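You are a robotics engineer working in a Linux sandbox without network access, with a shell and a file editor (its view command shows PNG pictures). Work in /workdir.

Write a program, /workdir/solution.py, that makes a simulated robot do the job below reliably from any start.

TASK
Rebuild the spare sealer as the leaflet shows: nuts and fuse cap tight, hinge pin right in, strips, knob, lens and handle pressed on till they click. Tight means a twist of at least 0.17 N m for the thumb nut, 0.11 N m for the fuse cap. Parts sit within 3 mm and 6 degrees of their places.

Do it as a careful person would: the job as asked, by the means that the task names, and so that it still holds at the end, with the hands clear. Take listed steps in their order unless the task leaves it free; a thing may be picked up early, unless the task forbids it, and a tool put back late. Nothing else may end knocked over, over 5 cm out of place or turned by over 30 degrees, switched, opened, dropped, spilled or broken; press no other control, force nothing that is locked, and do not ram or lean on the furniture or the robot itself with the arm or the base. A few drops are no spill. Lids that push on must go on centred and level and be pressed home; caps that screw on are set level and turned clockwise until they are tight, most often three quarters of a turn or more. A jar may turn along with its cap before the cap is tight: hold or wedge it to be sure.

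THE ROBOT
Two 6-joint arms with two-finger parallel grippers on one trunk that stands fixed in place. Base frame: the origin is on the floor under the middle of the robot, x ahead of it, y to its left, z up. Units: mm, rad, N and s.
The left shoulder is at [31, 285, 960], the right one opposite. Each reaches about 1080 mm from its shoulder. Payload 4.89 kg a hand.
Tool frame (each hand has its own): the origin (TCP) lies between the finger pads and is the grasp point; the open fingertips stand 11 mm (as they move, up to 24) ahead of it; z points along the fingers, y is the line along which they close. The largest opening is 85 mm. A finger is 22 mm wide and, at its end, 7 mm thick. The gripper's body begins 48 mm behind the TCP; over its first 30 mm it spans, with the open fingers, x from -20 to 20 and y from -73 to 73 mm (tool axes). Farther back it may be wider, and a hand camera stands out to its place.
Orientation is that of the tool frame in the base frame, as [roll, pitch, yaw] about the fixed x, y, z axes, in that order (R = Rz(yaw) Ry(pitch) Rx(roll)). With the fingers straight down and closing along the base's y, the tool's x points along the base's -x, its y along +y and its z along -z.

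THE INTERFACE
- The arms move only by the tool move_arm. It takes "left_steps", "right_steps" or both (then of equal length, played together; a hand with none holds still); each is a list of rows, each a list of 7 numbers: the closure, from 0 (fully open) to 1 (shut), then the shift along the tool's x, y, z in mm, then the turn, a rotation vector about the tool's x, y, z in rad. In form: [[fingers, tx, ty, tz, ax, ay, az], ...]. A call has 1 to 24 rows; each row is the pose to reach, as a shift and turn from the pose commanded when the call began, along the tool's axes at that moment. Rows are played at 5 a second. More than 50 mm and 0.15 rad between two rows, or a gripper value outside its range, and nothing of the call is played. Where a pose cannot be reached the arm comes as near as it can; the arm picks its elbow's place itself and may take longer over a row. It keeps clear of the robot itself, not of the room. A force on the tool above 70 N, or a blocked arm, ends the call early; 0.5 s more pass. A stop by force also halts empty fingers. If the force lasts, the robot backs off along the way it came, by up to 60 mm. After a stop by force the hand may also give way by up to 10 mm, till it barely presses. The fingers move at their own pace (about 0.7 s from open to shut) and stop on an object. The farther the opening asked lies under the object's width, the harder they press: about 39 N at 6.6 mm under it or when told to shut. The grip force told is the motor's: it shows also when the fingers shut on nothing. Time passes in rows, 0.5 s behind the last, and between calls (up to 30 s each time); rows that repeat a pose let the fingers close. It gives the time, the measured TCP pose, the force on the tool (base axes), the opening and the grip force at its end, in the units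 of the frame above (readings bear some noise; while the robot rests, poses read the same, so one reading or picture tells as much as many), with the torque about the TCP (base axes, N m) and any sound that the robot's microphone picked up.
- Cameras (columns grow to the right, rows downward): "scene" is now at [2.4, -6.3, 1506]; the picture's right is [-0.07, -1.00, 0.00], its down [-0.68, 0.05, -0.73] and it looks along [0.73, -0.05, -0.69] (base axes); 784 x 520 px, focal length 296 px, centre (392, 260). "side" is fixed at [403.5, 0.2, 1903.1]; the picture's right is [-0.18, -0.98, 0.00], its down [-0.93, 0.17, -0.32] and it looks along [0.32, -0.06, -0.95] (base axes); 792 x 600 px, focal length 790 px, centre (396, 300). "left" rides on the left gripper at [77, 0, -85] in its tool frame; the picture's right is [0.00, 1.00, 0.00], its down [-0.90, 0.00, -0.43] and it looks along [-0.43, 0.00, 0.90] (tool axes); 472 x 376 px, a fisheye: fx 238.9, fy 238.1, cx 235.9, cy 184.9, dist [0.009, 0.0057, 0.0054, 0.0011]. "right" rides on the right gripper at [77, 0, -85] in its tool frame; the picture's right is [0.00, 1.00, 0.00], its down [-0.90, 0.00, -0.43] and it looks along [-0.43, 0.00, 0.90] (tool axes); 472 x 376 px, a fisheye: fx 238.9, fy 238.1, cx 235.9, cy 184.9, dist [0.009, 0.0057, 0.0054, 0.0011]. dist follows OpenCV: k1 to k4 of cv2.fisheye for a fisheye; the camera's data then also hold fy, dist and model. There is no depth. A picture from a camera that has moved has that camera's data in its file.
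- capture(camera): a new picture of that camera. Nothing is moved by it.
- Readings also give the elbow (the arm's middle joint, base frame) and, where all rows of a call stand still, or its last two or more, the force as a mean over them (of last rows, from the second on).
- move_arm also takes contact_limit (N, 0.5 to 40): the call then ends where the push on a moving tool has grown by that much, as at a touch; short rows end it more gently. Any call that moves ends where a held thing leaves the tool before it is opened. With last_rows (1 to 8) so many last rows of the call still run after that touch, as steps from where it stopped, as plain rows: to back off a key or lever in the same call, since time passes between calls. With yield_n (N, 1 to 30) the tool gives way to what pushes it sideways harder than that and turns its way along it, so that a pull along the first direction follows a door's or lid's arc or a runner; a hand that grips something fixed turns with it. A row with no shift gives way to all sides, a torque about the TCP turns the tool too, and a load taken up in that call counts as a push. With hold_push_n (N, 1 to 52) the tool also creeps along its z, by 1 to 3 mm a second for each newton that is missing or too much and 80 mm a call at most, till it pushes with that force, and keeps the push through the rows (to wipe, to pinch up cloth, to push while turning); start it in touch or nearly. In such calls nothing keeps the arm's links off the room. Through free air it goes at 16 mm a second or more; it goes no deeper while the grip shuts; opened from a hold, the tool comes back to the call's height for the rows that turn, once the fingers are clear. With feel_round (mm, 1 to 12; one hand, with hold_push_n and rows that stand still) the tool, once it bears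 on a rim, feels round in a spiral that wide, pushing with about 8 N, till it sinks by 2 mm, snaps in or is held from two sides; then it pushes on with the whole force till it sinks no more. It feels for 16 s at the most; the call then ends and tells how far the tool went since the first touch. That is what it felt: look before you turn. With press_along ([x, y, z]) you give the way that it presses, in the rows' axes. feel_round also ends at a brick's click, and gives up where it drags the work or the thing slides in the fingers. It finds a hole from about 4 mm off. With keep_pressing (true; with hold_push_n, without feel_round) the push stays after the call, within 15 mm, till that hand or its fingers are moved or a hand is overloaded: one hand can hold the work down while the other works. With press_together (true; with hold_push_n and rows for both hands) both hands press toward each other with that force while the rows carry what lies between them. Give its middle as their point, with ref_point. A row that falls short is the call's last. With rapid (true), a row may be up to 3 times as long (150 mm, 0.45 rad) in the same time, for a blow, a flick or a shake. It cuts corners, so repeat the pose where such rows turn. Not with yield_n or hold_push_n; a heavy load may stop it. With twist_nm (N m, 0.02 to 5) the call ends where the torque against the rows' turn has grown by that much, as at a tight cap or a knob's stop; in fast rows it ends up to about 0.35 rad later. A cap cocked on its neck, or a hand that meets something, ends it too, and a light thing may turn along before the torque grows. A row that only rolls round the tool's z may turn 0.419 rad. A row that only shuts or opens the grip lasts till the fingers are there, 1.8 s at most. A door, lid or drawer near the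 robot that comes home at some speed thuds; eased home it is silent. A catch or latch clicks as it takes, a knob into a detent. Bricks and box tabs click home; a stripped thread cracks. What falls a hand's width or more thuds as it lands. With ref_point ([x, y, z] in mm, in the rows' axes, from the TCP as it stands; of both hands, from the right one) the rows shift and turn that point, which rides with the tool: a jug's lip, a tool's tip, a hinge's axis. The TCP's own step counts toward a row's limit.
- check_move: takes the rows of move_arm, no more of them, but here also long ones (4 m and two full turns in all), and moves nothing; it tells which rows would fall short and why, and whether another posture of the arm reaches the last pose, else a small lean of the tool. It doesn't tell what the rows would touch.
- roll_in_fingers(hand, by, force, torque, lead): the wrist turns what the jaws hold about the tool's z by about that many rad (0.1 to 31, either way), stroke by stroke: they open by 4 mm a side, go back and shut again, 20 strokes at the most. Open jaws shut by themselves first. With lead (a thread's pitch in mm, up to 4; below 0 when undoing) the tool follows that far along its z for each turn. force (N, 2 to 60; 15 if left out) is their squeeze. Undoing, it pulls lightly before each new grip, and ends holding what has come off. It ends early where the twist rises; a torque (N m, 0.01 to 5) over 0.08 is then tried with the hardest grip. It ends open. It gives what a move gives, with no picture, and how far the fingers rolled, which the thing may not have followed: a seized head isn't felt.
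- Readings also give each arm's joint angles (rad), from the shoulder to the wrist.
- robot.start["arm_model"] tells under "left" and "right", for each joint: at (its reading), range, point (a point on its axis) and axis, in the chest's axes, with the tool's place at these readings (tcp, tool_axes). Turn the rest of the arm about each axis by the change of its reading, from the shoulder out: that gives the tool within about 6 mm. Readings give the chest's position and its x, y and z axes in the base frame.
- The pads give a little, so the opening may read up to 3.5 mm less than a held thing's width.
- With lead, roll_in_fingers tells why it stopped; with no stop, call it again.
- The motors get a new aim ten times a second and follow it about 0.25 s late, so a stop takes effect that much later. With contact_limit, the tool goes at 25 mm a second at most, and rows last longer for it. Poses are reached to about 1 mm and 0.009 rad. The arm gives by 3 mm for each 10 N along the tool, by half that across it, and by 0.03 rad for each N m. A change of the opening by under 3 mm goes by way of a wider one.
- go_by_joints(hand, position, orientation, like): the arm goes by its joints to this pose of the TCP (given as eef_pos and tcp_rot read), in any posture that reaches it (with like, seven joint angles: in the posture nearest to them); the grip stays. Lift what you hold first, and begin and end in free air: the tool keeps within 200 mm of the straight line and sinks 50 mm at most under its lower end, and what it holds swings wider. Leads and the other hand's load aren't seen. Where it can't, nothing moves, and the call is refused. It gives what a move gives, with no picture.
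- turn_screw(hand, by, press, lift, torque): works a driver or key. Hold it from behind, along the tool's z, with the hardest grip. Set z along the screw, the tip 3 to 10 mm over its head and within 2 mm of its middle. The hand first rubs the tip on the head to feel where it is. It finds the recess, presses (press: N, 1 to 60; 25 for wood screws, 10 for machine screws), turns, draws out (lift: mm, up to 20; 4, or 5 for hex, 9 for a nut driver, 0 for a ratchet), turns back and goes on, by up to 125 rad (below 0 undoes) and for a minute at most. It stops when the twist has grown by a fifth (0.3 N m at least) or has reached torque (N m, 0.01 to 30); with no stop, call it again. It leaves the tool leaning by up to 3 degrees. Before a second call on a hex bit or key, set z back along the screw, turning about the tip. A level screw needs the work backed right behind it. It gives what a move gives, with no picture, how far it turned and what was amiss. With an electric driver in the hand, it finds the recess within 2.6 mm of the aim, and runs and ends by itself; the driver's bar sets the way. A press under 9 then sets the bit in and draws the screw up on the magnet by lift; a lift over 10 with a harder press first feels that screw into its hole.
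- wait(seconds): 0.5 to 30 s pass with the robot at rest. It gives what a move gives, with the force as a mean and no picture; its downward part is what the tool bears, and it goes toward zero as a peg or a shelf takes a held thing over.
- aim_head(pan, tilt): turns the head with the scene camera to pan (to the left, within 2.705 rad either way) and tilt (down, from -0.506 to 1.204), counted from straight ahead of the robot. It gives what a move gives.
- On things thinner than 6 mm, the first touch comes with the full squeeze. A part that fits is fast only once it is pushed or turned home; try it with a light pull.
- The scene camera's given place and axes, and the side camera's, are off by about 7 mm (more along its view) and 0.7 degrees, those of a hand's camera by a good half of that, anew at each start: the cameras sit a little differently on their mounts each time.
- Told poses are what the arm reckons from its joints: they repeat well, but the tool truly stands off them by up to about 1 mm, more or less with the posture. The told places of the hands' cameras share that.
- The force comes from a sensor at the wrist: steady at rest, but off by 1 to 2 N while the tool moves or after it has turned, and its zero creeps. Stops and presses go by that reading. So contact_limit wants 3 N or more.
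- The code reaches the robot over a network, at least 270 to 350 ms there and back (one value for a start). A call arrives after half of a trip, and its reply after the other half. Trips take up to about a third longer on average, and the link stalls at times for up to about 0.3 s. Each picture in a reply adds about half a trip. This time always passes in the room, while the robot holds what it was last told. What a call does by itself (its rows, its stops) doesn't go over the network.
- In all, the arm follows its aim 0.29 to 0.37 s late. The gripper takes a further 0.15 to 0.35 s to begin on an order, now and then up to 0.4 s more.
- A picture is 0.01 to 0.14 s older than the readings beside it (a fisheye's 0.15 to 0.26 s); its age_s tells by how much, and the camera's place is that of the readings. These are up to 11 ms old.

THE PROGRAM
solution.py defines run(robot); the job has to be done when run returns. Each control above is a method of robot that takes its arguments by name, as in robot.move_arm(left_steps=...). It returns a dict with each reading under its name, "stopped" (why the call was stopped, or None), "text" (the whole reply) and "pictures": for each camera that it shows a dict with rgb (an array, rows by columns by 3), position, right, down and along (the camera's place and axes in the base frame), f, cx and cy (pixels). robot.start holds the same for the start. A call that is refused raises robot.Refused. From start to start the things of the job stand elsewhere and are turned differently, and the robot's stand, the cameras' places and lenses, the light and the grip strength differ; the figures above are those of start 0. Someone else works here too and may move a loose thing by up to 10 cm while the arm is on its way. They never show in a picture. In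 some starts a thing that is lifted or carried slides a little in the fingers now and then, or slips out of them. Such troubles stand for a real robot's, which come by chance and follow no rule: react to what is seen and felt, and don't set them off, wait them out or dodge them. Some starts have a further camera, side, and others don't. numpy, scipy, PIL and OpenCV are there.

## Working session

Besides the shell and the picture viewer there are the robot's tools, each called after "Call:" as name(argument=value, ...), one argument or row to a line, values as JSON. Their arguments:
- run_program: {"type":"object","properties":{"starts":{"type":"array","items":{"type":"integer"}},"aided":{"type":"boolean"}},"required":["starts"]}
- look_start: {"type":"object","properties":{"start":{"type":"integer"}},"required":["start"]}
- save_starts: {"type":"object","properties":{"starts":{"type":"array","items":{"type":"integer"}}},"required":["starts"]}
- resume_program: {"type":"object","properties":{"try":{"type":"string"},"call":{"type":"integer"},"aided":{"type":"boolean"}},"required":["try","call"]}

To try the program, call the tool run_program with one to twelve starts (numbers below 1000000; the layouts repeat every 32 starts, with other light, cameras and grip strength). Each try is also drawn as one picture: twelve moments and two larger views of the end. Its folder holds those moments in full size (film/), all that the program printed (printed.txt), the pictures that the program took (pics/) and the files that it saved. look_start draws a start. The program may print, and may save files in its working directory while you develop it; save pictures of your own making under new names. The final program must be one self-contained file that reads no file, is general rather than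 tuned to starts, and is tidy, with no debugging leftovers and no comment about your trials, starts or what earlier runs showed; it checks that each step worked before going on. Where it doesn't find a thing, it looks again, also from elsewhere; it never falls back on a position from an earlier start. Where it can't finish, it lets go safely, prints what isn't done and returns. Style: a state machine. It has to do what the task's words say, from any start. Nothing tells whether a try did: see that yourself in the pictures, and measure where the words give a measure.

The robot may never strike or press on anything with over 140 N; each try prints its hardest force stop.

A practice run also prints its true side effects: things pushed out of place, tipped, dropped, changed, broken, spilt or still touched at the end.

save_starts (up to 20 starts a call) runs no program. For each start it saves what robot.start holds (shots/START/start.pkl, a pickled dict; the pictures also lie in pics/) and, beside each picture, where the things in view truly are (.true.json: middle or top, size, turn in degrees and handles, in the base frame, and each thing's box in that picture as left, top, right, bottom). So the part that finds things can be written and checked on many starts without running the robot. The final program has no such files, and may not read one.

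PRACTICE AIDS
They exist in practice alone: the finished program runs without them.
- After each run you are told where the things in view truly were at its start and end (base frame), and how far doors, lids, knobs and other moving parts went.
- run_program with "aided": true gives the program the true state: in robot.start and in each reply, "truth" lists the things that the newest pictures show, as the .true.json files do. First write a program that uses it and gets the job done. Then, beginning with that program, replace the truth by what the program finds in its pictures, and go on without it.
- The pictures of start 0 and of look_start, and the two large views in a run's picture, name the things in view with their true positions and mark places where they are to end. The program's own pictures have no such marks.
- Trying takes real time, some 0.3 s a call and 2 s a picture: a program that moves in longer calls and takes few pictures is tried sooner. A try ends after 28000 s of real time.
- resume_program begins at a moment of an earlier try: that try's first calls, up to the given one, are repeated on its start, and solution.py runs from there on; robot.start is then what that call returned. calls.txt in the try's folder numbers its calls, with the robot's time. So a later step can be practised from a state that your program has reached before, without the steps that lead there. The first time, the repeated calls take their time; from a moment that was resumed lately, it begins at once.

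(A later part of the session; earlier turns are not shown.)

```bash
cd /workdir && cat dev/p2_model.py dev/p6_bench.py
```

```text
# --------------------------------------------------------------------------
# The bench. Its frame has the origin on the table under the middle of the
# sealer, x towards the leaflet, y to the left and z up.
# --------------------------------------------------------------------------
BENCH_HEIGHT = 740.0                       # a first guess; it is measured by touch
BENCH_X, BENCH_Y = (-270, 300), (-600, 580)
DECK = 50.0
LINE = 30.0                                # x of the sealing line
STUDS = (135.0, -105.0)
HINGE = np.array([LINE, -160.0, DECK + 40])


def on_deck(height):
    return DECK, DECK + height


def ring(outer, bore, span, colour, at=(0, 0, 0)):
    return [rod(outer, span, colour, at), rod(bore, (span[1], span[1]), None, at)]


def sealer_fittings():
    solids = ring(23.7, 16.6, on_deck(11.5), 'black', (LINE, 176, 0))
    solids += ring(19.6, 10.2, on_deck(23.6), 'black', (-38, 0, 0))
    solids += [rod(9.6, on_deck(8), 'white', (-38, -65, 0))]
    solids += [rod(5.3, on_deck(35.7), 'brass', (LINE, y, 0)) for y in STUDS]
    solids += [rod(4.3, on_deck(8.4), 'white', (x, y, 0)) for x in (9, 51) for y in (75, -45)]
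    solids += [box((14, 46), (-175.5, -144.5), on_deck(22), 'blue')]
    for s in (1, -1):
        solids += [box((19, 41), (15 + s * 101, 15 + s * 104.3), on_deck(5), 'black'),
                   box((-35 + s * 16.6, -35 + s * 19.4), (74.6, 125.4), on_deck(8), 'black'),
                   box((-54.4, -15.6), (100 + s * 22.6, 100 + s * 25.4), on_deck(8), 'black'),
                   box((LINE + s * 15.8, LINE + s * 21.8), (-181, -139.7), on_deck(55.5), 'blue'),
                   box((14, 46), (-160 + s * 15.5, -160 + s * 18.4), on_deck(35.5 - s * 7.5), 'blue')]
        solids += [rod(8.7, (s * x, s * x), None, HINGE, X) for x in (15.8, 21.8)]
        solids += [box((LINE + t * 7.6, LINE + t * 11), (15 + s * 89, 15 + s * 104.3), on_deck(5), 'black')
                   for t in (1, -1)]
    return solids


def racks():
    solids = [box((-233.3, -113.3), 380, (0, 6), 'wood'),
              box((-232.3, -194.3), (145, 165), (6, 36), 'wood'),
              box((-232.3, -194.3), (-180, -160), (6, 16), 'wood'),
              box((-202.5, -174.5), (-281, -231), (0, 14), 'wood'),
              box((-202.5, -174.5), (-318, -281), (0, 4), 'wood')]
    solids += [box((-168, -113.3), (y - 5, y + 5), (6, 18), 'wood') for y in (65, -65)]
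    for x in (-194.3, -162.3):
        solids += [box((x - 3, x + 3), (-340, -318), (0, 12), 'wood')]
        solids += [box((x - 3, x + 3), (y - 3, y + 3), (0, 19), 'wood') for y in (-337, -321)]
    return solids


TABLE = box(BENCH_X, 1600, (-20, 0), 'table')
BODY = box((-62, 65.3), (-188.5, 193.4), (0, DECK - 0.8), 'blue')
FEET = [box(160, (y - 12, y + 12), (0, 4), 'white') for y in (150, -150)]
SEALER = Shape(BODY, *sealer_fittings())
FIXTURES = Shape(*SEALER.solids, *FEET, *racks())
LANDMARKS = Shape(*SEALER.solids, racks()[0])
RIBS = [flat(x, 0, 18, np.pi / 2) for x in (-140, -148, -132)]
TALL = Shape(BODY, box((8, 52), (-181, -140), on_deck(55), 'blue'))
LEAFLET = Shape(*Shape(box((0, 4), 420, (0, 302), 'white')).moved(pose(R=turn(Y * 24.5 * DEG))))
LEAFLET_STAND = Shape(*LEAFLET.solids, *LEAFLET.moved(flat(254, 0, 0, np.pi)), box((0, 254), 420, (0, 3), 'white'))


# --------------------------------------------------------------------------
# The parts. A part's frame has its origin under its middle; it goes into its
# place along its own -z.
# --------------------------------------------------------------------------
ROUND = 36
ON_SIDE, ON_END, OVERTURNED = X * np.pi / 2, Y * np.pi / 2, X * np.pi


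@dataclass(frozen=True, eq=False)
class Grip:
    """Two opposite faces for the pads. In its own frame they are a width apart in y, and span x and z."""
    width: float
    along: tuple
    up: tuple
    place: tuple = (0, 0, 0)
    turned: tuple = (0, 0, 0)
    pitch: float = 180                     # the fingers may slant this many degrees along the faces


@dataclass(frozen=True, eq=False)
class Kind:
    name: str
    shape: Shape
    turns: int                             # like positions in one turn about its z
    grips: tuple                           # it is fitted with the first; the others serve to shift it
    rests: tuple = ()                      # the ways it may lie, other than upright
    faces: int = 1                         # like positions in one turn about its x, but for ...
    bores: tuple = ()                      # ... the blind holes in its underside: x and diameter

    @cached_property
    def likenesses(self):
        """The turns after which it looks the same."""
        return np.array([flat(0, 0, 0, 2 * np.pi * k / self.turns) for k in range(self.turns)])

    @cached_property
    def is_long(self):
        return bool(self.shape.radius > 40)

    @cached_property
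    def ends(self):
        axis = Z if self.turns == ROUND else X
        return self.shape.middle + np.outer((-0.5, 0.5), axis * np.ptp(self.shape.edges[0] @ axis))


def disc(name, solids, diameter, height, reversible=False, foot=0, bores=()):
    face = (-0.45 * diameter, 0.45 * diameter)
    grips = Grip(diameter, (0, 0), (foot, height)), Grip(height, face, face, Z * height / 2, ON_SIDE, 0)
    rests = (ON_END,) if reversible else (ON_END, OVERTURNED)
    return Kind(name, Shape(*solids), ROUND, grips, rests, 2 if reversible or bores else 1, bores)


def holes(diameter, z, places=((0, 0),)):
    return [rod(diameter, (z, z), None, (x, y, 0)) for x, y in places]


BAR = Kind('insulating bar', Shape(box(200, 14, (0, 14), 'brown')),
           2, (Grip(14, (-100, 100), (0, 14), pitch=60),), faces=4)
BUSH = disc('ceramic bush', ring(18, 6, (0, 14), 'white') + holes(6, 0), 18, 14, True)
ELEMENT = Kind('heating element',
               Shape(box(222, 5, (0, 1), 'white'), *ring(18, 6.4, (0, 6), 'orange', (120, 0, 0)),
                     *ring(18, 6.4, (0, 6), 'orange', (-120, 0, 0))),
               2, (Grip(5, (-90, 90), (0, 1), pitch=60),
                   Grip(5, (-90, 90), (0, 1), Z, OVERTURNED, 45), Grip(6, (-8, 8), (-8, 8), (120, 0, 3), ON_SIDE, 15),
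                   *(Grip(18, (0, 0), (1, 6), X * 120, Z * a * DEG, 15) for a in (0, 45, 90, 135))),
               (OVERTURNED,))
NUT = disc('thumb nut', [*ring(24.7, 5.6, (4, 13), 'brass'), rod(13, (0, 4), 'brass')], 25, 13, foot=4)
COVER = Kind('glass cloth cover',
             Shape(*[box(170, (11 * s, 30 * s), (0, 1), 'white') for s in (1, -1)], box(170, 22, (0, 17), 'wood'),
                   *holes(5.9, 1, product((60, -60), (21, -21)))),
             2, (Grip(22, (-85, 85), (1, 17), pitch=60), Grip(17, (-85, 85), (-22, 4), Z * 8.5, ON_SIDE, 15),
                 Grip(60, (-85, 85), (0, 1), Z, OVERTURNED, 45)),
             (OVERTURNED,))
STRIP = Kind('clamp strip',
             Shape(box(159, 14, (0, 7), 'black'), box(60, 5, (7, 27), 'black'),
                   *holes(5.3, 7, ((60, 0), (-60, 0)))),
             2, (Grip(5, (-30, 30), (7.5, 27), pitch=60), Grip(7.5, (-80, 80), (-7, 7), Z * 3.75, ON_SIDE, 45),
                 Grip(14, (-80, 80), (0, 7), Z * 7, OVERTURNED, 45)),
             (ON_SIDE, X * 103 * DEG, OVERTURNED))
BUFFER = disc('rubber buffer', [rod(16, (3.5, 38.5), 'rubber'), rod(13.2, (0, 42), 'rubber')], 16, 42, True)
FUSE = disc('cartridge fuse', [rod(10, (9.2, 28.8), 'white'), rod(10, (0, 9.2), 'metal'), rod(10, (28.8, 38), 'metal')],
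            10, 38, True)
TIMER = Kind('timer module',
             Shape(box(32, 44, (0, 25.4), 'white'), box((-21, -16), 27.6, (14, 24.6), 'red'),
                   rod(4.7, (25.4, 35), 'white')),
             1, (Grip(44, (-16, 16), (0, 26)), Grip(37, (-13, 13), (14, 24.6), X * -2.5, Z * np.pi / 2)),
             (ON_SIDE, -ON_SIDE, ON_END, -Y * 110 * DEG, -ON_END))
LENS = disc('lamp lens', [rod(18, (0, 13), 'red')], 18, 12, bores=((0, 10),))
CAP = disc('fuse cap', [rod(27, (0, 26.2), 'grey'), rod(24.6, (26.2, 28), 'grey')], 28, 27, bores=((0, 20),))
KNOB = disc('timer knob', [rod(22.4, (0, 15.5), 'black'), rod(19.8, (15.5, 17.5), 'black'),
                           rod(12.2, (17.5, 18), 'white')], 23, 17)
ARM = Kind('spare sealer arm',
           Shape(box((-183.5, 153.5), 30, (24, 42), 'blue'), box((153.5, 183.5), 30, (4, 42), 'blue'),
                 box((-86.5, 73.5), 12, (6, 24), 'metal'), box((-86.5, 73.5), 12, (0, 6), 'white'),
                 *[rod(5.7, (42, 52), 'white', (x, 0, 0)) for x in (-163, -113)],
                 *[rod(8.4, (y, y), None, (168.5, 0, 22), Y) for y in (15, -15)]),
           1, (Grip(30, (-45, 65), (24, 42), pitch=60), Grip(12, (-45, 65), (0, 24), Z * 24, OVERTURNED, 30),
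               *(Grip(18, (-45, 65), (6, 15), Z * 33, s * ON_SIDE, 30) for s in (1, -1))),
           (ON_SIDE, -ON_SIDE))
PIN = Kind('hinge pin',
           Shape(rod(6, (0, 3), 'metal'), rod(7.6, (3, 48), 'metal'), rod(16, (48, 58.5), 'metal'),
                 rod(14.5, (58.5, 61), 'metal')),
           ROUND, (Grip(16, (0, 0), (48, 61)), Grip(8, (0, 0), (15, 45))), (Y * 85 * DEG, OVERTURNED))
HANDLE = Kind('handle', Shape(box(82.6, 38.7, (0, 21), 'black')),
              2, (Grip(40, (-41, 41), (0, 21), pitch=60), Grip(21, (-41, 41), (-19, 19), Z * 10.5, ON_SIDE, 45),
                  Grip(40, (-41, 41), (0, 21), Z * 21, OVERTURNED, 45)),
              (ON_SIDE, OVERTURNED), 2, ((25, 8), (-25, 8)))


def stances(kind, rests, count=None):
    """A part's poses on level ground when it lies in one of these ways, turned all round."""
    found = []
    for rest in rests:
        T = pose(R=turn(rest))
        T[2, 3] = -apply(T, kind.shape.edges[0])[:, 2].min()
        sweep = 2 * np.pi / (kind.turns if abs(T[2, 2]) > 0.99 else 1)
        n = int(sweep * (count / (2 * np.pi) if count else kind.shape.radius / 12 + 2.5)) + 1
        found += [flat(0, 0, 0, yaw) @ T for yaw in np.linspace(0, sweep, n, endpoint=False)]
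    return found


def usual_rest(kind):
    return kind.rests[0] if kind is PIN else np.zeros(3)


# --------------------------------------------------------------------------
# The leaflet's steps
# --------------------------------------------------------------------------
TOLERANCE = 2.6                            # mm by which a part may be found off its place


class Fix(Enum):
    REST = auto()
    CLICK = auto()
    SCREW = auto()
    PUSH = auto()


@dataclass(frozen=True, eq=False)
class Step:
    kind: Kind
    seat: np.ndarray                       # the part's pose when it is in place
    entry: float                           # it meets its counterpart this far from there
    fix: Fix = Fix.REST
    base: Kind = None                      # the part that it goes on, if that is not the sealer itself
    short: float = 0.0                     # the fingers may have to let go this far from its place
    torque: float = 0.0
    pitch: float = 0.0
    thread: float = 0.0                    # the length that is screwed in
    loosens: Kind = None                   # a part that may work loose meanwhile and is seen to once more

    def offset(self, T):
        """How far the worse end of a part at T is from its place: across the way in, and along it."""
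        ends = self.kind.ends
        offsets = carried(inverse(self.seat) @ T @ self.kind.likenesses, ends) - ends
        least = offsets[norm(offsets).max(1).argmin()]
        return norm(least[:, :2]).max(), np.abs(least[:, 2]).max()

    def started(self, T):
        """Whether a part at T is some way into its place."""
        across, along = self.offset(T)
        upright = T[:3, 2] @ self.seat[:3, 2] > np.cos(20 * DEG)
        return upright and across < 3.5 + self.kind.shape.radius / 100 and along < self.entry - 1

    def reached(self, T):
        """Whether a part seen at T is in its place."""
        across, along = self.offset(T)
        return across < TOLERANCE + self.kind.shape.radius / 100 and along < TOLERANCE


def on_line(y, height, x=LINE):
    return flat(x, y, DECK + height, -np.pi / 2)


STEPS = (Step(BAR, on_line(15, 0), 5),
         *(Step(BUSH, on_line(y, 0), 35.5) for y in STUDS),
         Step(ELEMENT, on_line(15, 14), 21.5, short=6),
         *(Step(NUT, on_line(y, 20), 15.5, Fix.SCREW, torque=0.17, pitch=1.0, thread=6.1) for y in STUDS),
         Step(COVER, on_line(15, 0), 15),
         *(Step(STRIP, on_line(15, 1, x), 7.4, Fix.CLICK) for x in (51, 9)),
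         Step(BUFFER, on_line(176, 0), 11.5),
         Step(FUSE, flat(-38, 0, DECK), 23.6),
         Step(TIMER, flat(-35, 100, DECK), 8),
         Step(LENS, flat(-38, -65, DECK), 8, Fix.CLICK),
         Step(CAP, flat(-38, 0, DECK + 14), 24, Fix.SCREW, torque=0.11, pitch=1.5, thread=4.8),
         Step(KNOB, flat(-35, 100, DECK + 26), 9, Fix.CLICK, TIMER),
         Step(ARM, on_line(8.5, 18), 33.5),
         Step(PIN, pose(HINGE + X * 26.2, turn(-Y * np.pi / 2)), 48, Fix.PUSH, short=8),
         Step(HANDLE, on_line(146, 60), 10, Fix.CLICK, ARM, loosens=PIN))


# --------------------------------------------------------------------------
# The gripper, in the tool frame
# --------------------------------------------------------------------------
OPENING = 85.0
PAD = (22.0, 38.0)
DOWN = np.diag([-1.0, 1.0, -1.0])
CAMERA = pose((76.8, 0, -84.35), np.array([[0, -0.902735, -0.430197], [1, 0, 0], [0, -0.430197, 0.902735]]))


def finger_angle(gap):
    return np.arcsin((gap / 2 - 4.9) / 57.15)


def tip_ahead(gap):
    """How far the fingertips stand ahead of the TCP."""
    return 24 - 57.15 * (1 - np.cos(finger_angle(gap)))


def gripper(gap):
    g, t = gap / 2, tip_ahead(gap)
    crank = 0.6 - finger_angle(gap)
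    elbow = (30.6 + 31.7 * np.cos(crank), -88 + 31.7 * np.sin(crank))
    finger = Shape(box(PAD[0], (g, g + 7.5), (t - PAD[1], t), 'black'),
                   box(PAD[0], (g + 7, g + 14.5), (t - 42, t - 6), 'black'),
                   link((g + 8, t - 46), (g + 26, t - 51), 15, 28),
                   link((g + 26, t - 52), elbow, 13, 24),
                   link((g + 8, t - 47), (13, -82), 13, 39),
                   link((30.6, -88), elbow, 15, 30))
    return Shape(*finger.solids, *finger.moved(flat(0, 0, 0, np.pi)),
                 box(26, 44, (-82, -48), 'black'), box(60, 84, (-110, -76), 'black'),
                 rod(84, (-200, -98), 'black'), rod(110, (-300, -190), 'black'),
                 box((60, 102), 46, (-120, -79), 'black'), box((30, 80), 36, (-130, -105), 'black'),
                 box((-57, -29), 38, (-127, -78), 'black'))
# --------------------------------------------------------------------------
# What lies where
# --------------------------------------------------------------------------
SEARCH_ORDER = (COVER, HANDLE, TIMER, BAR, ELEMENT, STRIP, ARM, LENS, NUT, BUFFER, BUSH, CAP, KNOB, PIN, FUSE)
RAISED = {BAR: (12,), ELEMENT: (8, 18), ARM: (10,), PIN: (10,)}    # heights of the racks for long parts
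FLAT, LEANING = (5, 5, 0, 0, 0, 0.1), (5, 5, 8, 0.05, 0.1, 0.1)    # spreads of a guessed pose
LEAST_SUPPORT = {ARM: 0.36, CAP: 0.38, NUT: 0.4, BAR: 0.4, BUFFER: 0.42, PIN: 0.44, FUSE: 0.47, TIMER: 0.5,
                 COVER: 0.5, KNOB: 0.5, LENS: 0.5, ELEMENT: 0.5, HANDLE: 0.55, STRIP: 0.55, BUSH: 0.55}


def laid_out(kind):
    """The stances in which a part is set out."""
    return [shifted(T, Z * z) for T in stances(kind, [usual_rest(kind)]) for z in (0, *RAISED.get(kind, ()))]


def levelled(kind, T):
    """A long part's pose, rolled so that the faces for the pads stand upright."""
    if kind not in RAISED:
        return T
    axis = T[:3, 2 if kind is PIN else 0]
    return about(apply(T, kind.shape.middle), -axis * np.arctan(T[2, 1] / np.cross(axis, T[:3, 1])[2])) @ T


def right_side_up(kind, T, views):
    """Of the poses that look like T, the most upright one, unless the views show the dark bores of its underside."""
    circle = np.array([turn(Z * a * DEG) @ X for a in range(0, 360, 30)])

    def evidence(T):
        total = 0.1 * T[2, 2]
        for view, (x, diameter) in product(views, kind.bores):
            centre = apply(T, X * x)
            if unit(centre - view.C[:3, 3]) @ T[:3, 2] > 0.3 and view.shows(centre[None])[0]:
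                inner, outer = (sample(view.rgb, view.project(apply(T, X * x + circle * radius))[None]).mean()
                                for radius in (diameter / 5, diameter / 2 + 2))
                total += np.clip(0.8 - inner / max(outer, 1), -0.2, 0.3)
        return total

    return max((T @ about(kind.shape.middle, X * 2 * np.pi * k / kind.faces) for k in range(kind.faces)), key=evidence)


class Hunt:
    """The search for a part that may lie any way up and on anything: poses are guessed, sifted and varied."""

    def __init__(self, kind, views, known, clutter):
        self.kind, self.shape = kind, kind.shape
        self.surprises = [Surprise(view, kind.shape, [TABLE, *known]) for view in views]
        heights = relief(known)
        self.floor, self.ceiling = cv2.erode(heights, np.ones((5, 5))).ravel() / 10, widened(heights, 4).ravel() / 10
        self.cluttered = clutter.ravel() > 0
        self.skin = skin(kind.shape, max(kind.shape.radius / 8, 6))
        self.chance = np.random.default_rng(len(views))

    def worth(self, poses):
        """In how many views the part would explain what is seen at each pose; less if it could not lie so."""
        gain = sum(surprise.of(poses) for surprise in self.surprises) / silhouettes(self.shape)[2].mean()
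        points = carried(poses, self.skin)
        under, z = cells(points), points[..., 2]
        sunk, afloat = np.clip(self.floor[under] - z - 1, 0, 10).mean(1), (z - self.ceiling[under]).min(1)
        doubt = 0.6 * ramp(sunk, 0, 3) + 0.4 * ramp(afloat, 1, 15) + 0.7 * self.cluttered[under].mean(1)
        return gain - np.abs(gain) * doubt

    def guesses(self, count):
        """Poses in which the part covers spots of its colours on which the views agree."""
        chance = self.chance
        spots, solids = (np.concatenate(column) for column in zip(*(s.spots(3000, chance) for s in self.surprises)))
        odds = np.maximum(sum(surprise.at(spots, solids) for surprise in self.surprises), 1e-4).astype(float) ** 2
        odds[self.cluttered[cells(spots)]] /= 20
        k = chance.choice(len(odds), count, p=odds / odds.sum())
        yaws, rests = np.outer(chance.uniform(0, 2 * np.pi, count), Z), chance.choice([0 * Z, *self.kind.rests], count)
        inside = self.shape.centre[solids[k]] + self.shape.half[solids[k]] * chance.uniform(-0.8, 0.8, (count, 3))
        return poses_from(Rotation.from_rotvec(yaws) * Rotation.from_rotvec(rests), inside, spots[k])

    def varied(self, poses, size):
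        """Each pose moved by about a size; some are rolled over or turned round as well."""
        chance, n, extent = self.chance, len(poses), np.ptp(self.skin, axis=0) / 2
        steps = size * chance.normal(size=(n, 6)) * chance.uniform(0.2, 1.5, (n, 1)) * (chance.random((n, 6)) < 0.6)
        leaps = np.c_[chance.uniform(-1, 1, n), np.ones((n, 2))] * np.pi * (chance.random((n, 3)) < 0.07)
        turns = Rotation.from_rotvec(1.4 * steps[:, 3:] / np.sqrt(extent @ extent - extent ** 2))
        places = self.shape.middle + steps[:, :3] * np.maximum(extent / 40, 1)
        return poses @ poses_from(turns * Rotation.from_euler('xyz', leaps), self.shape.middle, places)

    def improved(self, poses, sizes):
        for size in sizes:
            trials = np.stack([poses, *np.split(self.varied(np.tile(poses, (30, 1, 1)), size), 30)])
            best = self.worth(np.vstack(trials)).reshape(len(trials), -1).argmax(0)
            poses = trials[best, np.arange(len(poses))]
        return poses

    def sifted(self, poses, count):
        """The best few of the poses, not too like each other."""
        worth, kept = self.worth(poses), []
        middles = carried(poses, self.shape.middle[None])[:, 0]
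        ups = poses[:, 2, :3] if self.kind.turns == 1 else np.c_[np.abs(poses[:, 2, :2]), poses[:, 2, 2]]
        for _ in range(count):
            k = worth.argmax()
            kept.append(poses[k])
            gaps = norm(middles - middles[k])
            worth -= 0.08 * np.abs(worth) * (gaps < 6 + self.shape.radius / 3)
            worth -= 99 * ((gaps < 7) & (norm(ups - ups[k]) < 0.3))
        return np.array(kept)

    def likeliest(self, hints):
        poses = self.improved(np.array([*self.sifted(self.guesses(6000), 50), *hints]), (8, 8, 6, 6, 4, 4))
        return self.sifted(self.improved(self.sifted(poses, 18), np.geomspace(5, 1, 18)), 6)

    def settled(self, T):
        """The pose in which a part near T would lie flat on what is under it; None if there is none."""
        ups = np.array([turn(rest)[2] @ like[:3, :3] for rest in (0 * Z, *self.kind.rests) for like in self.kind.likenesses])
        up = T[:3, :3] @ ups[(ups @ T[2, :3]).argmax()]
        level = about(apply(T, self.shape.middle), unit(np.cross(up, Z)) * np.arccos(min(up[2], 1))) @ T
        points = apply(level, skin(self.shape, 5))
        level = shifted(level, Z * (self.floor[cells(points)] - points[:, 2]).max())
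        return level if norm(apply(level - T, self.kind.ends)).max() < 9 else None


@dataclass(eq=False)
class Part:
    kind: Kind
    T: np.ndarray = None                   # None while its place is not known
    fitted: bool = False

    @property
    def centre(self):
        return apply(self.T, self.kind.shape.middle)

    @property
    def solids(self):
        return [s for s in self.kind.shape.moved(self.T) if s.colour]


class Bench:
    def __init__(self, leaflet):
        self.leaflet = leaflet
        self.parts = [Part(step.kind) for step in STEPS]
        self.clutter = np.full((len(MAP_X), len(MAP_Y)), 650, np.int16)
        self.shunned = []                  # tool poses that have failed in the present step

    def fixed(self):
        return [*FIXTURES.solids, *LEAFLET_STAND.moved(self.leaflet)]

    def loose(self, without=None):
        return [s for part in self.parts if part is not without and part.T is not None for s in part.solids]

    def heights(self, without=None):
        return np.maximum(relief(self.fixed() + self.loose(without)), self.clutter)

    def terrain(self, without=None):
        return Terrain(self.heights(without), self.shunned)

    def airspace(self, without=None):
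        """The terrain for passing over; it leaves room for small parts wherever they may have got to."""
        return Terrain(np.maximum(self.heights(without), 330))

    def screens(self, place, radius, without=None):
        """The things that may hide what lies within a radius of a place."""
        solids = [s for s in self.fixed() + self.loose(without) if s.colour and s is not BODY]
        return Shape(BODY, *(s for s in solids if Shape(s).distance(place)[0] < radius + 50))

    def fit_leaflet(self, views):
        L = self.leaflet
        found = match(LEAFLET, L, views, (20, 20, 0, 0, 0.02, 0.1), (14, *COARSE), TALL, L[:3, 3], L[:3, :3], 700)
        if found.support > 0.3:
            self.leaflet = found.T

    def fit(self, part, T, views, sigma):
        """Fit a part that lies near T to the views that show it best."""
        shape = part.kind.shape
        centre, probes = apply(T, shape.middle), apply(T, shape.edges[0][::5])
        screens = self.screens(centre, shape.radius, part)
        views = sorted(views, key=lambda v: norm(v.C[:3, 3] - centre) - 500 * v.shows(probes, screens).mean())[:5]
        return match(shape, T, views, sigma, COARSE, screens, axes=turn(Z * yaw_of(T)))

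    def ranked(self, part, trials, views, sigma):
        """The fits from trial poses, the best first."""
        fits = best_first(self.fit(part, T, views, sigma) for T in trials)
        fits += [self.fit(part, m.T, views, sigma) for m in fits[:2]]
        return best_first(m for m in fits if m.seen > 0.8)

    def confirm(self, part, views):
        """A part's pose from views of where it lay, or None if they show that it is gone."""
        shape = part.kind.shape
        found = match(shape, part.T, views, (2, 2, 0, 0, 0, 0.03), COARSE, self.screens(part.centre, shape.radius, part))
        if found.seen < 0.25:
            return part.T
        return found.T if found.support > 0.6 * LEAST_SUPPORT[part.kind] else None

    def seek(self, part, atlas):
        """The pose of a part that lies the way it was set out, or None."""
        shape = part.kind.shape
        taken = widened(relief(self.loose(part) + FEET + LEAFLET_STAND.moved(self.leaflet)), 3).ravel()
        allowed = taken[cells(lattice(atlas.xs, atlas.ys, 0))] == 0
        trials = atlas.propose(shape, laid_out(part.kind), 4 if part.kind.is_long else 10, allowed)
        if part.kind in (ARM, TIMER, PIN):
            trials += [about(apply(T, shape.middle), Z * np.pi) @ T for T in trials[:3]]
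        solid, core = Shape(*SEALER.solids, *self.loose(part)), skin(shape, 6)
        fits = [m for m in self.ranked(part, trials, atlas.views, LEANING if part.kind in RAISED else FLAT)
                if solid.distance(apply(m.T, core)).min() > -3 and solid.distance(apply(m.T, shape.centre[0]))[0] > -1.5]
        return levelled(part.kind, fits[0].T) if fits and fits[0].support > LEAST_SUPPORT[part.kind] else None

    def hunt(self, part, views, hints=()):
        """Fits for a part that may have fallen. Their support also counts how much of the views they explain."""
        hunt = Hunt(part.kind, self.without_leaflet(views), self.fixed() + self.loose(part), widened(self.clutter, 4))
        poses = [*hunt.likeliest(hints), *hints]
        settled = [T for T in map(hunt.settled, poses) if T is not None]
        free = (3, 3, 3, 0.15, *[min(4 / part.kind.shape.radius, 0.15)] * 2)
        for trials, sigma, odds in ((settled, FLAT, 1), (poses, free, 0.85)):
            for m in self.ranked(part, trials, views, sigma):
                showing = sum(view.shows(apply(m.T, hunt.skin), TALL).mean()
                              for view in views if apart(view.C, m.T)[0] < FARTHEST)
                share = np.clip(hunt.worth(m.T[None])[0] / max(showing, 2.5), 0, 0.8)
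                yield Match(right_side_up(part.kind, m.T, views), odds * m.support * (0.3 + share), m.seen)

    def review(self, atlas):
        """Look for the loose parts that these views show to be gone from their places."""
        for part in self.parts:
            if part.T is not None and not part.fitted:
                views = [view for view in atlas.views if norm((view.C[:3, 3] - part.centre)[:2]) < 180]
                if self.confirm(part, views) is None:
                    found = self.seek(part, atlas)
                    part.T = part.T if found is None else found

    def without_leaflet(self, views):
        stand = Shape(*(Solid(s.T, s.half + 2.5, False, s.colour) for s in LEAFLET_STAND.moved(self.leaflet)))
        for view in views:
            view.blank(stand, view.C)
        return views

    def atlas(self, views):
        return Atlas(self.without_leaflet(views), BENCH_X, BENCH_Y, 2, TALL)

    def survey(self, views):
        """Find all parts that are not yet fitted, and whatever else lies on the table."""
        atlas = self.atlas(views)
        todo = sorted((p for p in self.parts if not p.fitted), key=lambda p: SEARCH_ORDER.index(p.kind))
        for part in todo:
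            part.T = None
        for part in todo:
            part.T = self.seek(part, atlas)
        covered = np.ones(self.clutter.shape, np.uint8)
        table = cv2.resize(atlas.layer('table', 0), None, fx=2, fy=2)
        i, j = BENCH_X[0] - MAP_X[0], BENCH_Y[0] - MAP_Y[0]
        covered[i:i + table.shape[0], j:j + table.shape[1]] = table < 0.25
        covered[:i] = 0
        covered[widened(relief(self.fixed() + self.loose()), 9) > 0] = 0
        self.clutter = cv2.morphologyEx(covered, cv2.MORPH_OPEN, np.ones((9, 9))) * np.int16(550)
        self.clutter[i:, np.abs(MAP_Y) > 640] = 1100
        self.clutter[np.ix_(MAP_X > 90, np.abs(MAP_Y) > 660)] = 2900
```

```bash
cd /workdir && cat dev/p4_plan.py
```

```text
# --------------------------------------------------------------------------
# Obstacles, as heights over the bench
# --------------------------------------------------------------------------
MAP_X, MAP_Y = np.arange(-420, 460), np.arange(-760, 760)
MARGINS = (1, 3, 5, 9)                     # sideways clearances ...
CRAMPED = np.array([0.0, 0.5, 1.6, 5.0, np.inf])   # ... and the cost of lacking none, one, ... or all of them


def relief(solids):
    """The heights of the solids, in tenths of a mm, on a 1 mm grid."""
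    heights = np.zeros((len(MAP_X), len(MAP_Y)), np.int16)
    for shape in (Shape(s) for s in solids if s.colour):
        reach = np.abs(shape.R[0]) @ shape.half[0]
        i, j = (slice(*np.searchsorted(axis, [c - r, c + r + 1]))
                for axis, c, r in zip((MAP_X, MAP_Y), shape.centre[0], reach))
        grid = lattice(MAP_X[i], MAP_Y[j], 600)
        top = np.maximum(600 - shape.cast(grid.reshape(-1, 3), -Z)[0], 0).reshape(grid.shape[:2])
        heights[i, j] = np.maximum(heights[i, j], top * 10)
    return heights


def cells(points):
    i = np.clip(points[..., 0] + np.float32(0.5 - MAP_X[0]), 0, len(MAP_X) - 1).astype(np.int32)
    j = np.clip(points[..., 1] + np.float32(0.5 - MAP_Y[0]), 0, len(MAP_Y) - 1).astype(np.int32)
    return i * len(MAP_Y) + j


def widened(image, radius):
    shape = cv2.MORPH_ELLIPSE if radius < 10 else cv2.MORPH_RECT
    return cv2.dilate(image, cv2.getStructuringElement(shape, (2 * radius + 1,) * 2))


def skin(shape, spacing):
    """Points all over the surface of a shape."""
    found = []
    for s in shape.solids:
        axes = [np.linspace(-1, 1, int(np.ceil(2 * h / spacing)) + 1) for h in s.half]
        p = np.stack(np.meshgrid(*axes), axis=-1).reshape(-1, 3)
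        p = p[np.abs(p).max(1) > 0.999]
        if s.is_round:
            p[:, :2] = unit(p[:, :2]) * np.abs(p[:, :2]).max(1, keepdims=True)
        found.append(apply(s.T, p * s.half))
    points = np.vstack(found)
    return points[shape.distance(points) > -0.4]


@lru_cache(maxsize=64)
def hull(width, play):
    """Points on a gripper that opens from a width by some play; the foremost come first."""
    solids = gripper(width + play).solids
    pads = skin(Shape(*solids[0:2], *solids[6:8]), 7.5) + Z * (tip_ahead(width) - tip_ahead(width + play))
    pads = pads[(pads[:, 2] > tip_ahead(width) - 9) | (np.abs(pads[:, 0]) > 10)]
    inner = pads[np.abs(pads[:, 1]) < (width + play) / 2 + 0.1] * (1, width / max(width + play, 1), 1)
    points = np.vstack([pads, inner, skin(Shape(*solids[2:6], *solids[8:12]), 15), skin(Shape(*solids[12:]), 36)])
    return points[np.argsort(-points[:, 2], kind='stable')].astype(np.float32)


class Terrain:
    def __init__(self, heights, shunned=()):
        self.heights, self.shunned = heights.ravel(), shunned
        layers = [heights]
        for radius in np.diff((0, *MARGINS)):
            layers.append(widened(layers[-1], radius))
        self.near = cv2.merge(layers[1:]).reshape(-1, len(MARGINS))
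        self.wide = widened(layers[-1], 10).ravel()
        self.far = widened(layers[-1], 55).ravel()

    def cramp(self, tools, points):
        """The cost of having so little room at each pose; infinite where the points touch something."""
        lacking = np.zeros(len(tools), int)
        for some in np.split(points, (16, 80, 240, 400)):
            todo = np.flatnonzero(lacking < len(MARGINS))
            for batch in np.array_split(todo, len(todo) // 2000 + 1):
                p = carried(tools[batch], some)
                low = self.near.take(cells(p), axis=0) > (p[..., 2:] * 10 - 12).astype(np.int16)
                lacking[batch] = np.maximum(lacking[batch], low.any(1).sum(1))
        return CRAMPED[lacking] + sum(3 * ramp(norm((tools - T) @ (50, 0, -100, 1)), 40, 15) for T in self.shunned)

    def rise(self, tools, points):
        """By how much each pose must be lifted for the points to pass well over everything."""
        p = carried(tools, points)
        return (self.wide[cells(p)] / 10 + 14 - p[..., 2]).max(1)


# --------------------------------------------------------------------------
# What an arm can reach
# --------------------------------------------------------------------------
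ARM_BASE = np.array([60.0, -420.0, 960.0])     # of the right arm; the left one is its mirror image
UPPER_ARM, FOREARM, SIDESTEP, WRIST, TOOL = 425.0, 392.0, 134.0, 100.0, 242.0
ROLL_LIMIT = 2.88
MOST_TILT = 61 * DEG


class Arm:
    def __init__(self, name, bench):
        self.name, self.side = name, 1 if name == 'left' else -1
        self.bench = bench                 # the bench frame in the base frame, as this arm reckons it
        self.mirror = np.array([1, -self.side, 1])

    @property
    def base(self):
        return apply(inverse(self.bench), ARM_BASE * self.mirror)

    def posture(self, tools):
        """For poses of the tool: the last joint's angle, the reach to spare and points in wrist and forearm."""
        tools = self.bench @ tools
        x, z, p = (tools[:, :3, k] * self.mirror for k in (0, 2, 3))
        wrist = p - TOOL * z - ARM_BASE
        pan = np.arctan2(wrist[:, 1], wrist[:, 0]) - np.arcsin(np.minimum(SIDESTEP / norm(wrist[:, :2]), 1))
        across = np.c_[-np.sin(pan), np.cos(pan), 0 * pan]
        out = unit(np.cross(z, across))
        roll = np.arctan2(np.sum(np.cross(x, out) * z, 1), -np.sum(x * out, 1))
        knuckle = wrist - WRIST * out
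        end = knuckle - SIDESTEP * across
        spare = np.minimum(UPPER_ARM + FOREARM - norm(end), norm(end) - 230)
        links = np.stack([wrist, knuckle, end, 0.8 * end], axis=1)
        return roll, spare, apply(inverse(self.bench), (links + ARM_BASE) * self.mirror)

    def strain(self, tools, terrain, retreat=np.zeros(3)):
        """The cost of taking each pose and retreating from it; infinite where the arm cannot."""
        roll, spare, links = self.posture(tools)
        spare = np.minimum(spare, self.posture(pose(retreat) @ tools)[1])
        tilt = np.arccos(np.clip(-tools[:, 2, 2], -1, 1))
        able = (spare > 2) & (np.abs(roll) < ROLL_LIMIT) & (tilt < MOST_TILT)
        able &= (links[..., 2] - 72 > terrain.far[cells(links)] / 10).all(1)
        cost = np.square(tilt / (35 * DEG)) + 1.5 * ramp(spare, 25, 0) ** 2 + 0.06 * roll ** 2
        return np.where(able, cost, np.inf)

    def route(self, start, goal, terrain, points):
        """Poses from above the start to above the goal that keep the points clear and the wrist in range."""
        rolls = self.posture(np.array([start, goal]))[0]
        a, b = start[:3, 2], goal[:3, 2]
        tilt = unit(np.cross(a, b)) * np.arctan2(norm(np.cross(a, b)), a @ b)
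        way = goal[:3, 3] - start[:3, 3]
        length = norm(way) + 150 * (norm(tilt) + abs(rolls[1] - rolls[0]))
        shares = np.linspace(0, 1, int(length / 12) + 2)
        path = np.array([pose(start[:3, 3] + s * way, turn(tilt * s) @ start[:3, :3]) for s in shares])
        spins = self.side * (self.posture(path)[0] - np.interp(shares, (0, 1), rolls))
        path = np.array([T @ flat(0, 0, 0, spin) for T, spin in zip(path, spins)])
        for _ in range(4):
            least = path[:, 2, 3] + terrain.rise(path, points)
            z = np.maximum(path[:, 2, 3], (least - 0.6 * length * np.abs(shares - shares[:, None])).max(1))
            path[:, 2, 3] = np.minimum(np.maximum.accumulate(z), np.maximum.accumulate(z[::-1])[::-1])
            inward = (self.base - path[:, :3, 3])[:, :2]
            lack = np.maximum(4 - self.posture(path)[1], 0) * np.sign(norm(inward) - 600)
            path[:, :2, 3] += 1.1 * lack[:, None] * unit(inward)
        return path

    def viewpoint(self, target, eye, terrain):
        """The tool pose that shows the target from as near the wanted eye as may be, and its cost."""
        target, eye = np.asarray(target, float), np.asarray(eye, float)
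        inward = unit((self.base - eye) * (1, 1, 0))
        mounts = np.array([flat(0, 0, 0, a * DEG) @ pose(R=turn(-X * lean)) @ inverse(CAMERA)
                           for a in range(0, 360, 10) for lean in (0.05, 0.2)])
        tools, costs = [], []
        for back, up in product((0, 20, 45, 80, 120, 180, 260), (0, 40, 90)):
            place = eye + back * inward + up * Z
            along = unit(target - place)
            right = unit(np.cross(X, along))
            tools.append(pose(place, np.c_[right, np.cross(along, right), along]) @ mounts)
            costs.append(np.full(len(mounts), (back + up) / 25))
        tools = np.vstack(tools)
        costs = np.concatenate(costs) + self.strain(tools, terrain)
        able = np.isfinite(costs)
        costs[able] += np.where(terrain.rise(tools[able], hull(OPENING, 0)) > 0, np.inf, 0)
        return tools[costs.argmin()], costs.min()

    def resting(self):
        """A pose drawn back to the arm's own side, high over everything."""
        place = self.base + (260, self.side * 330, 170)
        return pose(place, turn(Z * self.side * 65 * DEG) @ DOWN)


# --------------------------------------------------------------------------
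# Choosing how to hold a part
# --------------------------------------------------------------------------
RELEASE = 4                                # the fingers let go by opening this much
DETOUR = 2.0                               # the cost of setting a part down on the way


def holds_on(kind, grip, side, pitch):
    """Tool poses in a part's frame with the pads on a grip's faces, and their costs."""
    length, height = np.ptp(grip.along), np.ptp(grip.up)
    face = lattice(np.arange(grip.along[0], grip.along[1] + 1), np.arange(*grip.up, 0.5) + 0.25, 0)
    face = face.reshape(-1, 3)[:, [0, 2, 1]]
    enough = 2 * min(height, 13) * min(length + 1, PAD[0])
    R = turn(Y * pitch) @ turn(Z * side) @ DOWN
    top = Z * np.clip(np.mean(grip.up) + 30 * np.cos(pitch), *grip.up)
    if length > 50:
        places = [(top + X * x, abs(x) * kind.shape.radius / 3000) for x in range(-90, 91, 10)
                  if grip.along[0] <= x <= grip.along[1]]
    else:
        offsets = np.array([4, 7, 10, 13, 16, 20][:6 if abs(np.sin(2 * pitch)) > 0.6 else 2]) * (1 + length / 30)
        places = [(top + R[:, 0] * a, min(abs(a), 8) / 5) for a in (0, *offsets, *-offsets)]
    for (place, cost), depth in product(places, (2.5, 4, 5.5, 7, 8.5, 10, 11.5, 13.5, 16, 19, 22)):
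        tip = place + depth * R[:, 2]
        q = (face - tip) @ R
        touch = np.sum((np.abs(q[:, 0]) < PAD[0] / 2 - 0.5) & (q[:, 2] < 0) & (q[:, 2] > -PAD[1])) / enough
        if touch > 0.28:
            G = pose(grip.place, turn(grip.turned)) @ pose(tip - tip_ahead(grip.width) * R[:, 2], R)
            yield G, cost + 5 * (1 - min(touch, 1)) ** 2 + 0.3 / touch + 4 / depth ** 2


@lru_cache(maxsize=None)
def holds(kind):
    """The ways to hold a part: tool poses in its frame, widths, costs and whether it can be fitted so."""
    found = []
    for grip in kind.grips:
        main = grip is kind.grips[0]
        points = hull(grip.width + 8, 0)
        tips = points[points[:, 2] > points[0, 2] - 0.1]
        behind = points[(points[:, 2] < -45) & (points[:, 2] > -135) & (np.abs(points[:, 1]) < 25)]
        pitches = [a * DEG for a in np.arange(-180, 180, 7.5) if abs(a) <= grip.pitch]
        for side, pitch in product((0,) if main and kind.turns > 1 else (0, np.pi), pitches):
            for G, cost in holds_on(kind, grip, side, pitch):
                if kind.shape.distance(apply(G, tips)).min() > 1.4 and kind.shape.distance(apply(G, behind)).min() > 6:
                    found.append((G, grip.width, cost + 1.5 * (not main), main))
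    return tuple(np.array(column) for column in zip(*found))


class Site:
    """A pose of a part, with each arm's best tool pose and its cost for each way of holding it there."""

    def __init__(self, kind, T, arms, terrain, play=12, retreat=Z * 50, leans=(0,), aloft=False):
        G, width, own_cost, main = holds(kind)
        self.kind, self.T, self.play, self.aloft = kind, T, play, aloft
        self.turns = np.vstack([about(Z * (kind.grips[0].up[1] - 5), X * a * DEG) @ kind.likenesses for a in leans])
        poses = T @ self.turns
        up = poses[:, 2, :3] @ G[:, :3, :3]
        apt = (-up[..., 2] > np.cos(MOST_TILT)) & (main[:, None] | (self.turns[:, 2, 2] > 0.999))
        if kind.turns == ROUND:
            apt &= np.abs(up[..., 1]) < 0.1
        hold, like = np.nonzero(apt)
        tools = poses[like] @ G[hold]
        strains = [arm.strain(tools, terrain, retreat) for arm in arms]
        able = np.isfinite(strains).any(0)
        cost = own_cost[hold] / 2 + 10 * np.abs(self.turns[like, 1, 2]) + 2 * np.abs(tools[:, 2, 1])
        for w in set(width):
            some = able & (width[hold] == w)
            cost[some] += terrain.cramp(tools[some], hull(w, play))
        eyes = (tools @ CAMERA)[:, :3, 3] + retreat
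        cost += 1.5 * (TALL.cast(eyes, apply(T, kind.shape.middle) - eyes).min(0) < 0.9)
        self.cost, self.like = {}, {}
        for arm, strain in zip(arms, strains):
            table = np.full(apt.shape, np.inf)
            table[hold, like] = cost + strain
            self.cost[arm], self.like[arm] = table.min(1), table.argmin(1)

    def only(self, allowed, *arms):
        """The same site with just some of the holds, and of the arms."""
        site = copy(self)
        site.cost = {arm: np.where(allowed & (arm in arms), cost, np.inf) for arm, cost in self.cost.items()}
        return site

    @property
    def costs(self):
        return np.concatenate(list(self.cost.values()))

    @property
    def least(self):
        return self.costs.min()


class Leg:
    """The best way to carry a part from one site to another in one hold."""

    def __init__(self, source, goal):
        costs = {arm: source.cost[arm] + goal.cost[arm] for arm in source.cost}
        self.hand = min(costs, key=lambda arm: costs[arm].min())
        self.number = number = costs[self.hand].argmin()
        self.cost = costs[self.hand][number]
        self.hold, self.width = (column[number] for column in holds(source.kind)[:2])
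        self.turn_at_source, self.turn_at_goal = (site.turns[site.like[self.hand][number]] for site in (source, goal))
        self.source, self.goal = source, goal

    def gripped(self, H):
        """A part's pose in the tool frame once the closing fingers have centred it."""
        pads = H @ self.hold
        H = about(Z * 15, np.cross(pads[:3, 1], Y)) @ H
        return shifted(H, -Y * apply(H @ self.hold, Z * 15)[1])


def total(legs):
    return sum(leg.cost + DETOUR for leg in legs) - DETOUR


def free_spots(kind, rests, terrain, arms, near):
    """Poses on the bare table, with room around them, that are handy for all of these arms."""
    places = lattice(np.arange(BENCH_X[0] + 55, 140, 20), np.arange(-480, 480, 20), 0).reshape(-1, 3)
    ways, points = stances(kind, rests, 15), skin(kind.shape, 14)
    if kind is ELEMENT:                    # its ribbon can only be taken where it lies hollow
        yield from (T for T in RIBS if terrain.heights[cells(apply(T, points))].max() <= 10 * T[2, 3])
    for T in ways:
        spots = np.array([shifted(T, p - apply(T, kind.shape.middle) * (1, 1, 0)) for p in places])
        covered = carried(spots, points)
        free = (terrain.wide[cells(covered)].max(1) == 0) & (covered[..., 0].min(1) > BENCH_X[0] + 30)
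        cost = norm((places - near)[:, :2]) / 8 + terrain.far[cells(places)] / 20 + np.where(free, 0, np.inf)
        cost += sum(np.maximum(norm((places - arm.base)[:, :2]) - 780, 0) for arm in arms)
        for _ in range(14 // len(ways) + 1):
            best = cost.argmin()
            if free[best]:
                yield spots[best]
            cost += 60 * (norm(places - places[best]) < 50)


def hand_overs(kind, arms, terrain):
    """Pairs of sites, low over the board, at which one hand gives a long part and the other takes it."""
    to_bench = inverse(arms[0].bench)
    place = np.array([-170, np.clip(apply(to_bench, X * 650)[1], -350, 350), 110])
    ahead = unit((place - to_bench[:3, 3]) * (1, 1, 0))
    for yaw, way, roll in product((0, 20, -20), (1, -1)[:3 - kind.turns], (45, -45, 135, -135)):
        out = turn(Z * yaw * DEG) @ ahead
        T = pose(place, np.c_[way * out, np.cross(Z, way * out), Z] @ turn(X * roll * DEG)) @ pose(-kind.shape.middle)
        site = Site(kind, T, arms, terrain, 30, aloft=True)
        own, along = {}, {}
        for arm in arms:
            tools = T @ site.turns[site.like[arm]] @ holds(kind)[0]
            own[arm] = (np.abs(tools[:, :3, 2] @ out) < 0.27) & (tools[:, :3, 2] @ np.cross(out, Z) * arm.side > 0)
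            along[arm] = (tools[:, :3, 3] - place) @ out
        for (giver, taker), x in product((arms, arms[::-1]), (-120, -60, -30, 30, 60, 120)):
            yield (site.only(own[giver] & (np.abs(along[giver] - x) < 5), giver),
                   site.only(own[taker] & (np.abs(along[taker] - x) > 48), taker))


def best_way(source, goal, stops, count):
    """The cheapest legs to the goal by way of so many stops at most; a stop is a site to come to and one to leave."""
    onward = [(goal, [])]
    for starts in [stops] * count + [[(None, source)]]:
        ahead = np.array([site.costs + total(legs) for site, legs in onward])
        least, best = ahead.min(0), ahead.argmin(0)
        chosen = [onward[best[(start.costs + least).argmin()]] for _, start in starts]
        onward[1:] = [(arrival, [Leg(start, site), *legs]) for (arrival, start), (site, legs) in zip(starts, chosen)]
    return onward[-1][1]


def plan(step, T, arms, terrain):
    """The legs of the best way to bring a part from T to its place; their total is infinite if there is none."""
    kind, way = step.kind, step.seat[:3, 2]
    goal = Site(kind, shifted(step.seat, way * step.short), arms, terrain, RELEASE, way * (step.entry + 10))
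    goal = goal.only(holds(kind)[3], *arms)
    leans = (0,) if kind.turns == ROUND else range(-24, 25, 8) if kind in (BAR, STRIP, ARM) else (-8, 0, 8)
    tumbled = bool(T[2, 2] < 0.8)
    options = []
    for play, penalty in ((12, 0), (7, 1.5), (4, 4)):
        source = Site(kind, T, arms, terrain, play, leans=leans)
        legs = [Leg(source, goal)]
        if total(legs) > max(5, source.least + goal.least + DETOUR):
            ends = [min(arms, key=lambda arm: site.cost[arm].min()) for site in (source, goal)]
            rests = [usual_rest(kind), *kind.rests * tumbled]
            spots, stops = list(free_spots(kind, rests, terrain, ends, T[:3, 3])), []
            if tumbled and kind.is_long:
                spots += free_spots(kind, rests, terrain, arms, T[:3, 3])
                stops += hand_overs(kind, arms, terrain)
            stops += [(Site(kind, spot, arms, terrain),) * 2 for spot in spots]
            legs = best_way(source, goal, stops, 2 + 2 * tumbled)
        options.append((total(legs) + penalty, legs))
        if total(legs) < 6:
            break
    return min(options, key=lambda option: option[0])[1]


def way_down(leg, arms, terrain, near):
    """A leg that sets down the part as it is held."""
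    kind = leg.source.kind
    in_hand = leg.goal.only(np.arange(len(holds(kind)[0])) == leg.number, leg.hand)
    spots = free_spots(kind, [usual_rest(kind), *kind.rests[:1]], terrain, [leg.hand], near)
    sites = [Site(kind, spot, arms, terrain, 7) for spot in spots] + [leg.source] * (not leg.source.aloft)
    return min((Leg(in_hand, site) for site in sites), key=lambda way: way.cost)


# --------------------------------------------------------------------------
# Pressing, dragging and turning
# --------------------------------------------------------------------------
def fingertips_on(top):
    """Tool poses that put the shut fingertips on a point from above."""
    tools = []
    slants = np.array([0, 8, -8, 16, -16, 25, -25, 35, -35]) * DEG
    for yaw, pitch, roll in product(np.arange(0, 360, 22.5) * DEG, slants, slants):
        R = turn(Z * yaw) @ turn(Y * pitch) @ turn(X * roll) @ DOWN
        lowest = -np.sign(R[2].round(3)) * (PAD[0] / 2, 7.5, tip_ahead(0))
        tools += [pose(top - R @ (lowest + X * x), R) for x in ((0,) if pitch else (0, 8, -8))]
    return np.array(tools)


def pressing_pose(step, favoured, arms, terrain):
    """An arm, and its pose with the shut fingertips on a part that is home."""
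    top = apply(step.seat, Z * (200 - step.kind.shape.paint(Z * 200, -Z)[1][0]))
    if step.fix is Fix.PUSH:
        turns = [turn(X * a * DEG) @ turn(Y * b * DEG) @ turn(Z * c) @ DOWN
                 for a, b, c in product(range(-40, 41, 10), range(-40, 1, 10), (0, np.pi))]
        tools = np.array([pose(top - 4 * Z - R @ (PAD[0] / 2 * np.sign(R[0, 0]), 0, tip_ahead(0)), R) for R in turns])
    else:
        tools = fingertips_on(top)
    cramp = terrain.cramp(pose(Z * 2) @ tools, hull(0, 0))
    costs = {arm: arm.strain(tools, terrain, 20 * step.seat[:3, 2]) + cramp + (arm is not favoured) for arm in arms}
    arm = min(arms, key=lambda arm: costs[arm].min())
    if np.isinf(costs[arm].min()):
        raise Mishap('there is no room to press it')
    return arm, tools[costs[arm].argmin()]


def ways_to_slide(kind, T):
    """Poses of the shut fingertips on a part, with a way in which they can slide it without tipping it."""
    placed = Shape(*kind.shape.moved(T))
    if kind is ARM:                        # it clings to the table, so it is pushed from one end
        ends = apply(T, [(x, 0, 33) for x in (198, -198)]) - 6 * Z
        for end, other in (ends, ends[::-1]):
            tools = fingertips_on(end)
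            way = unit((other - end) * (1, 1, 0))
            yield tools[((carried(tools, hull(0, 0)[:80]) - end) @ way).max(1) < 11], way
        return
    above = apply(T, kind.shape.middle) + Z * 200
    top, bottom = above - Z * placed.paint(above, -Z)[1][0], placed.edges[0][:, 2].min()
    tools, tipping = fingertips_on(top), max(0.5 * (top[2] - bottom) - 4, 0)
    points = skin(placed, 5)
    footing = cv2.convexHull(np.float32(points[points[:, 2] < bottom + 4, :2]))
    for way in (turn(Z * (yaw_of(T) + a * DEG)) @ X for a in range(0, 360, 15 if kind.is_long else 30)):
        if cv2.pointPolygonTest(footing, tuple(top + way * tipping)[:2], True) > -1:
            yield tools, way


def dragging(kind, T, arms, terrain):
    """An arm, its pose at a hemmed-in part and a shift that brings the part to where it can be taken."""
    points = apply(T, skin(kind.shape, 4))
    heights = cv2.erode(terrain.heights.reshape(len(MAP_X), -1), np.ones((5, 5))).ravel()
    points = points[heights[cells(points)] < 10 * points[:, 2] + 15]
    options = []
    for tools, way in ways_to_slide(kind, T):
        costs, snag = {arm: 0 for arm in arms}, 0
        for length in range(0, 120 + int(kind.shape.radius), 5):
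            moved = points + way * length
            snag = max(snag, (heights[cells(moved)] / 10 - moved[:, 2]).max())
            if snag > 5 or moved[:, 0].min() < BENCH_X[0]:
                break
            if length in (0, 15, 35, 60, 100, 150, 185, 220, 260, 300):
                there = pose(way * length) @ tools
                cramp = terrain.cramp(there, hull(0, 0))
                costs = {arm: np.maximum(costs[arm], arm.strain(there, terrain, Z * 50) + cramp) for arm in arms}
                arm = min(arms, key=lambda arm: costs[arm].min())
                if length and np.isfinite(costs[arm].min()):
                    cost = Site(kind, shifted(T, way * length), arms, terrain).least + costs[arm].min() / 2
                    options.append((cost + length / 100 + 6 * (snag > 1.5), arm, tools[costs[arm].argmin()], way * length))
    cost, *drag = min(options, key=lambda option: option[0], default=(np.inf,))
    return drag if np.isfinite(cost) else None


ARC_STEP = 2 * np.pi / 45


def screwing_arc(step, favoured, arms, terrain):
    """An arm, and its poses along the longest clockwise stroke on a nut or cap that is home."""
    grip = step.kind.grips[0]
    options = []
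    for pitch in np.array([0, 5, -5, 10, -10, 18, -18]) * DEG:
        R = turn(Y * pitch) @ DOWN
        hold = pose(Z * max(grip.up[1] - 16, 1.5) - tip_ahead(grip.width) * R[:, 2], R)
        tools = np.array([step.seat @ flat(0, 0, 0, -k * ARC_STEP) @ hold for k in range(45)])
        room = np.isfinite(terrain.cramp(tools, hull(grip.width, 7)))
        for arm in arms:
            able = room & np.isfinite(arm.strain(tools, terrain, Z * 35))
            for first in np.flatnonzero(able & ~np.roll(able, 1)):
                count = np.roll(able, -first).argmin()
                worth = count + 6 * (arm is favoured) - 40 * abs(pitch)
                options.append((worth, arm, np.roll(tools, -first, axis=0)[:count]))
    if not options:
        raise Mishap('there is no room to turn it')
    return max(options, key=lambda option: option[0])[1:]
```

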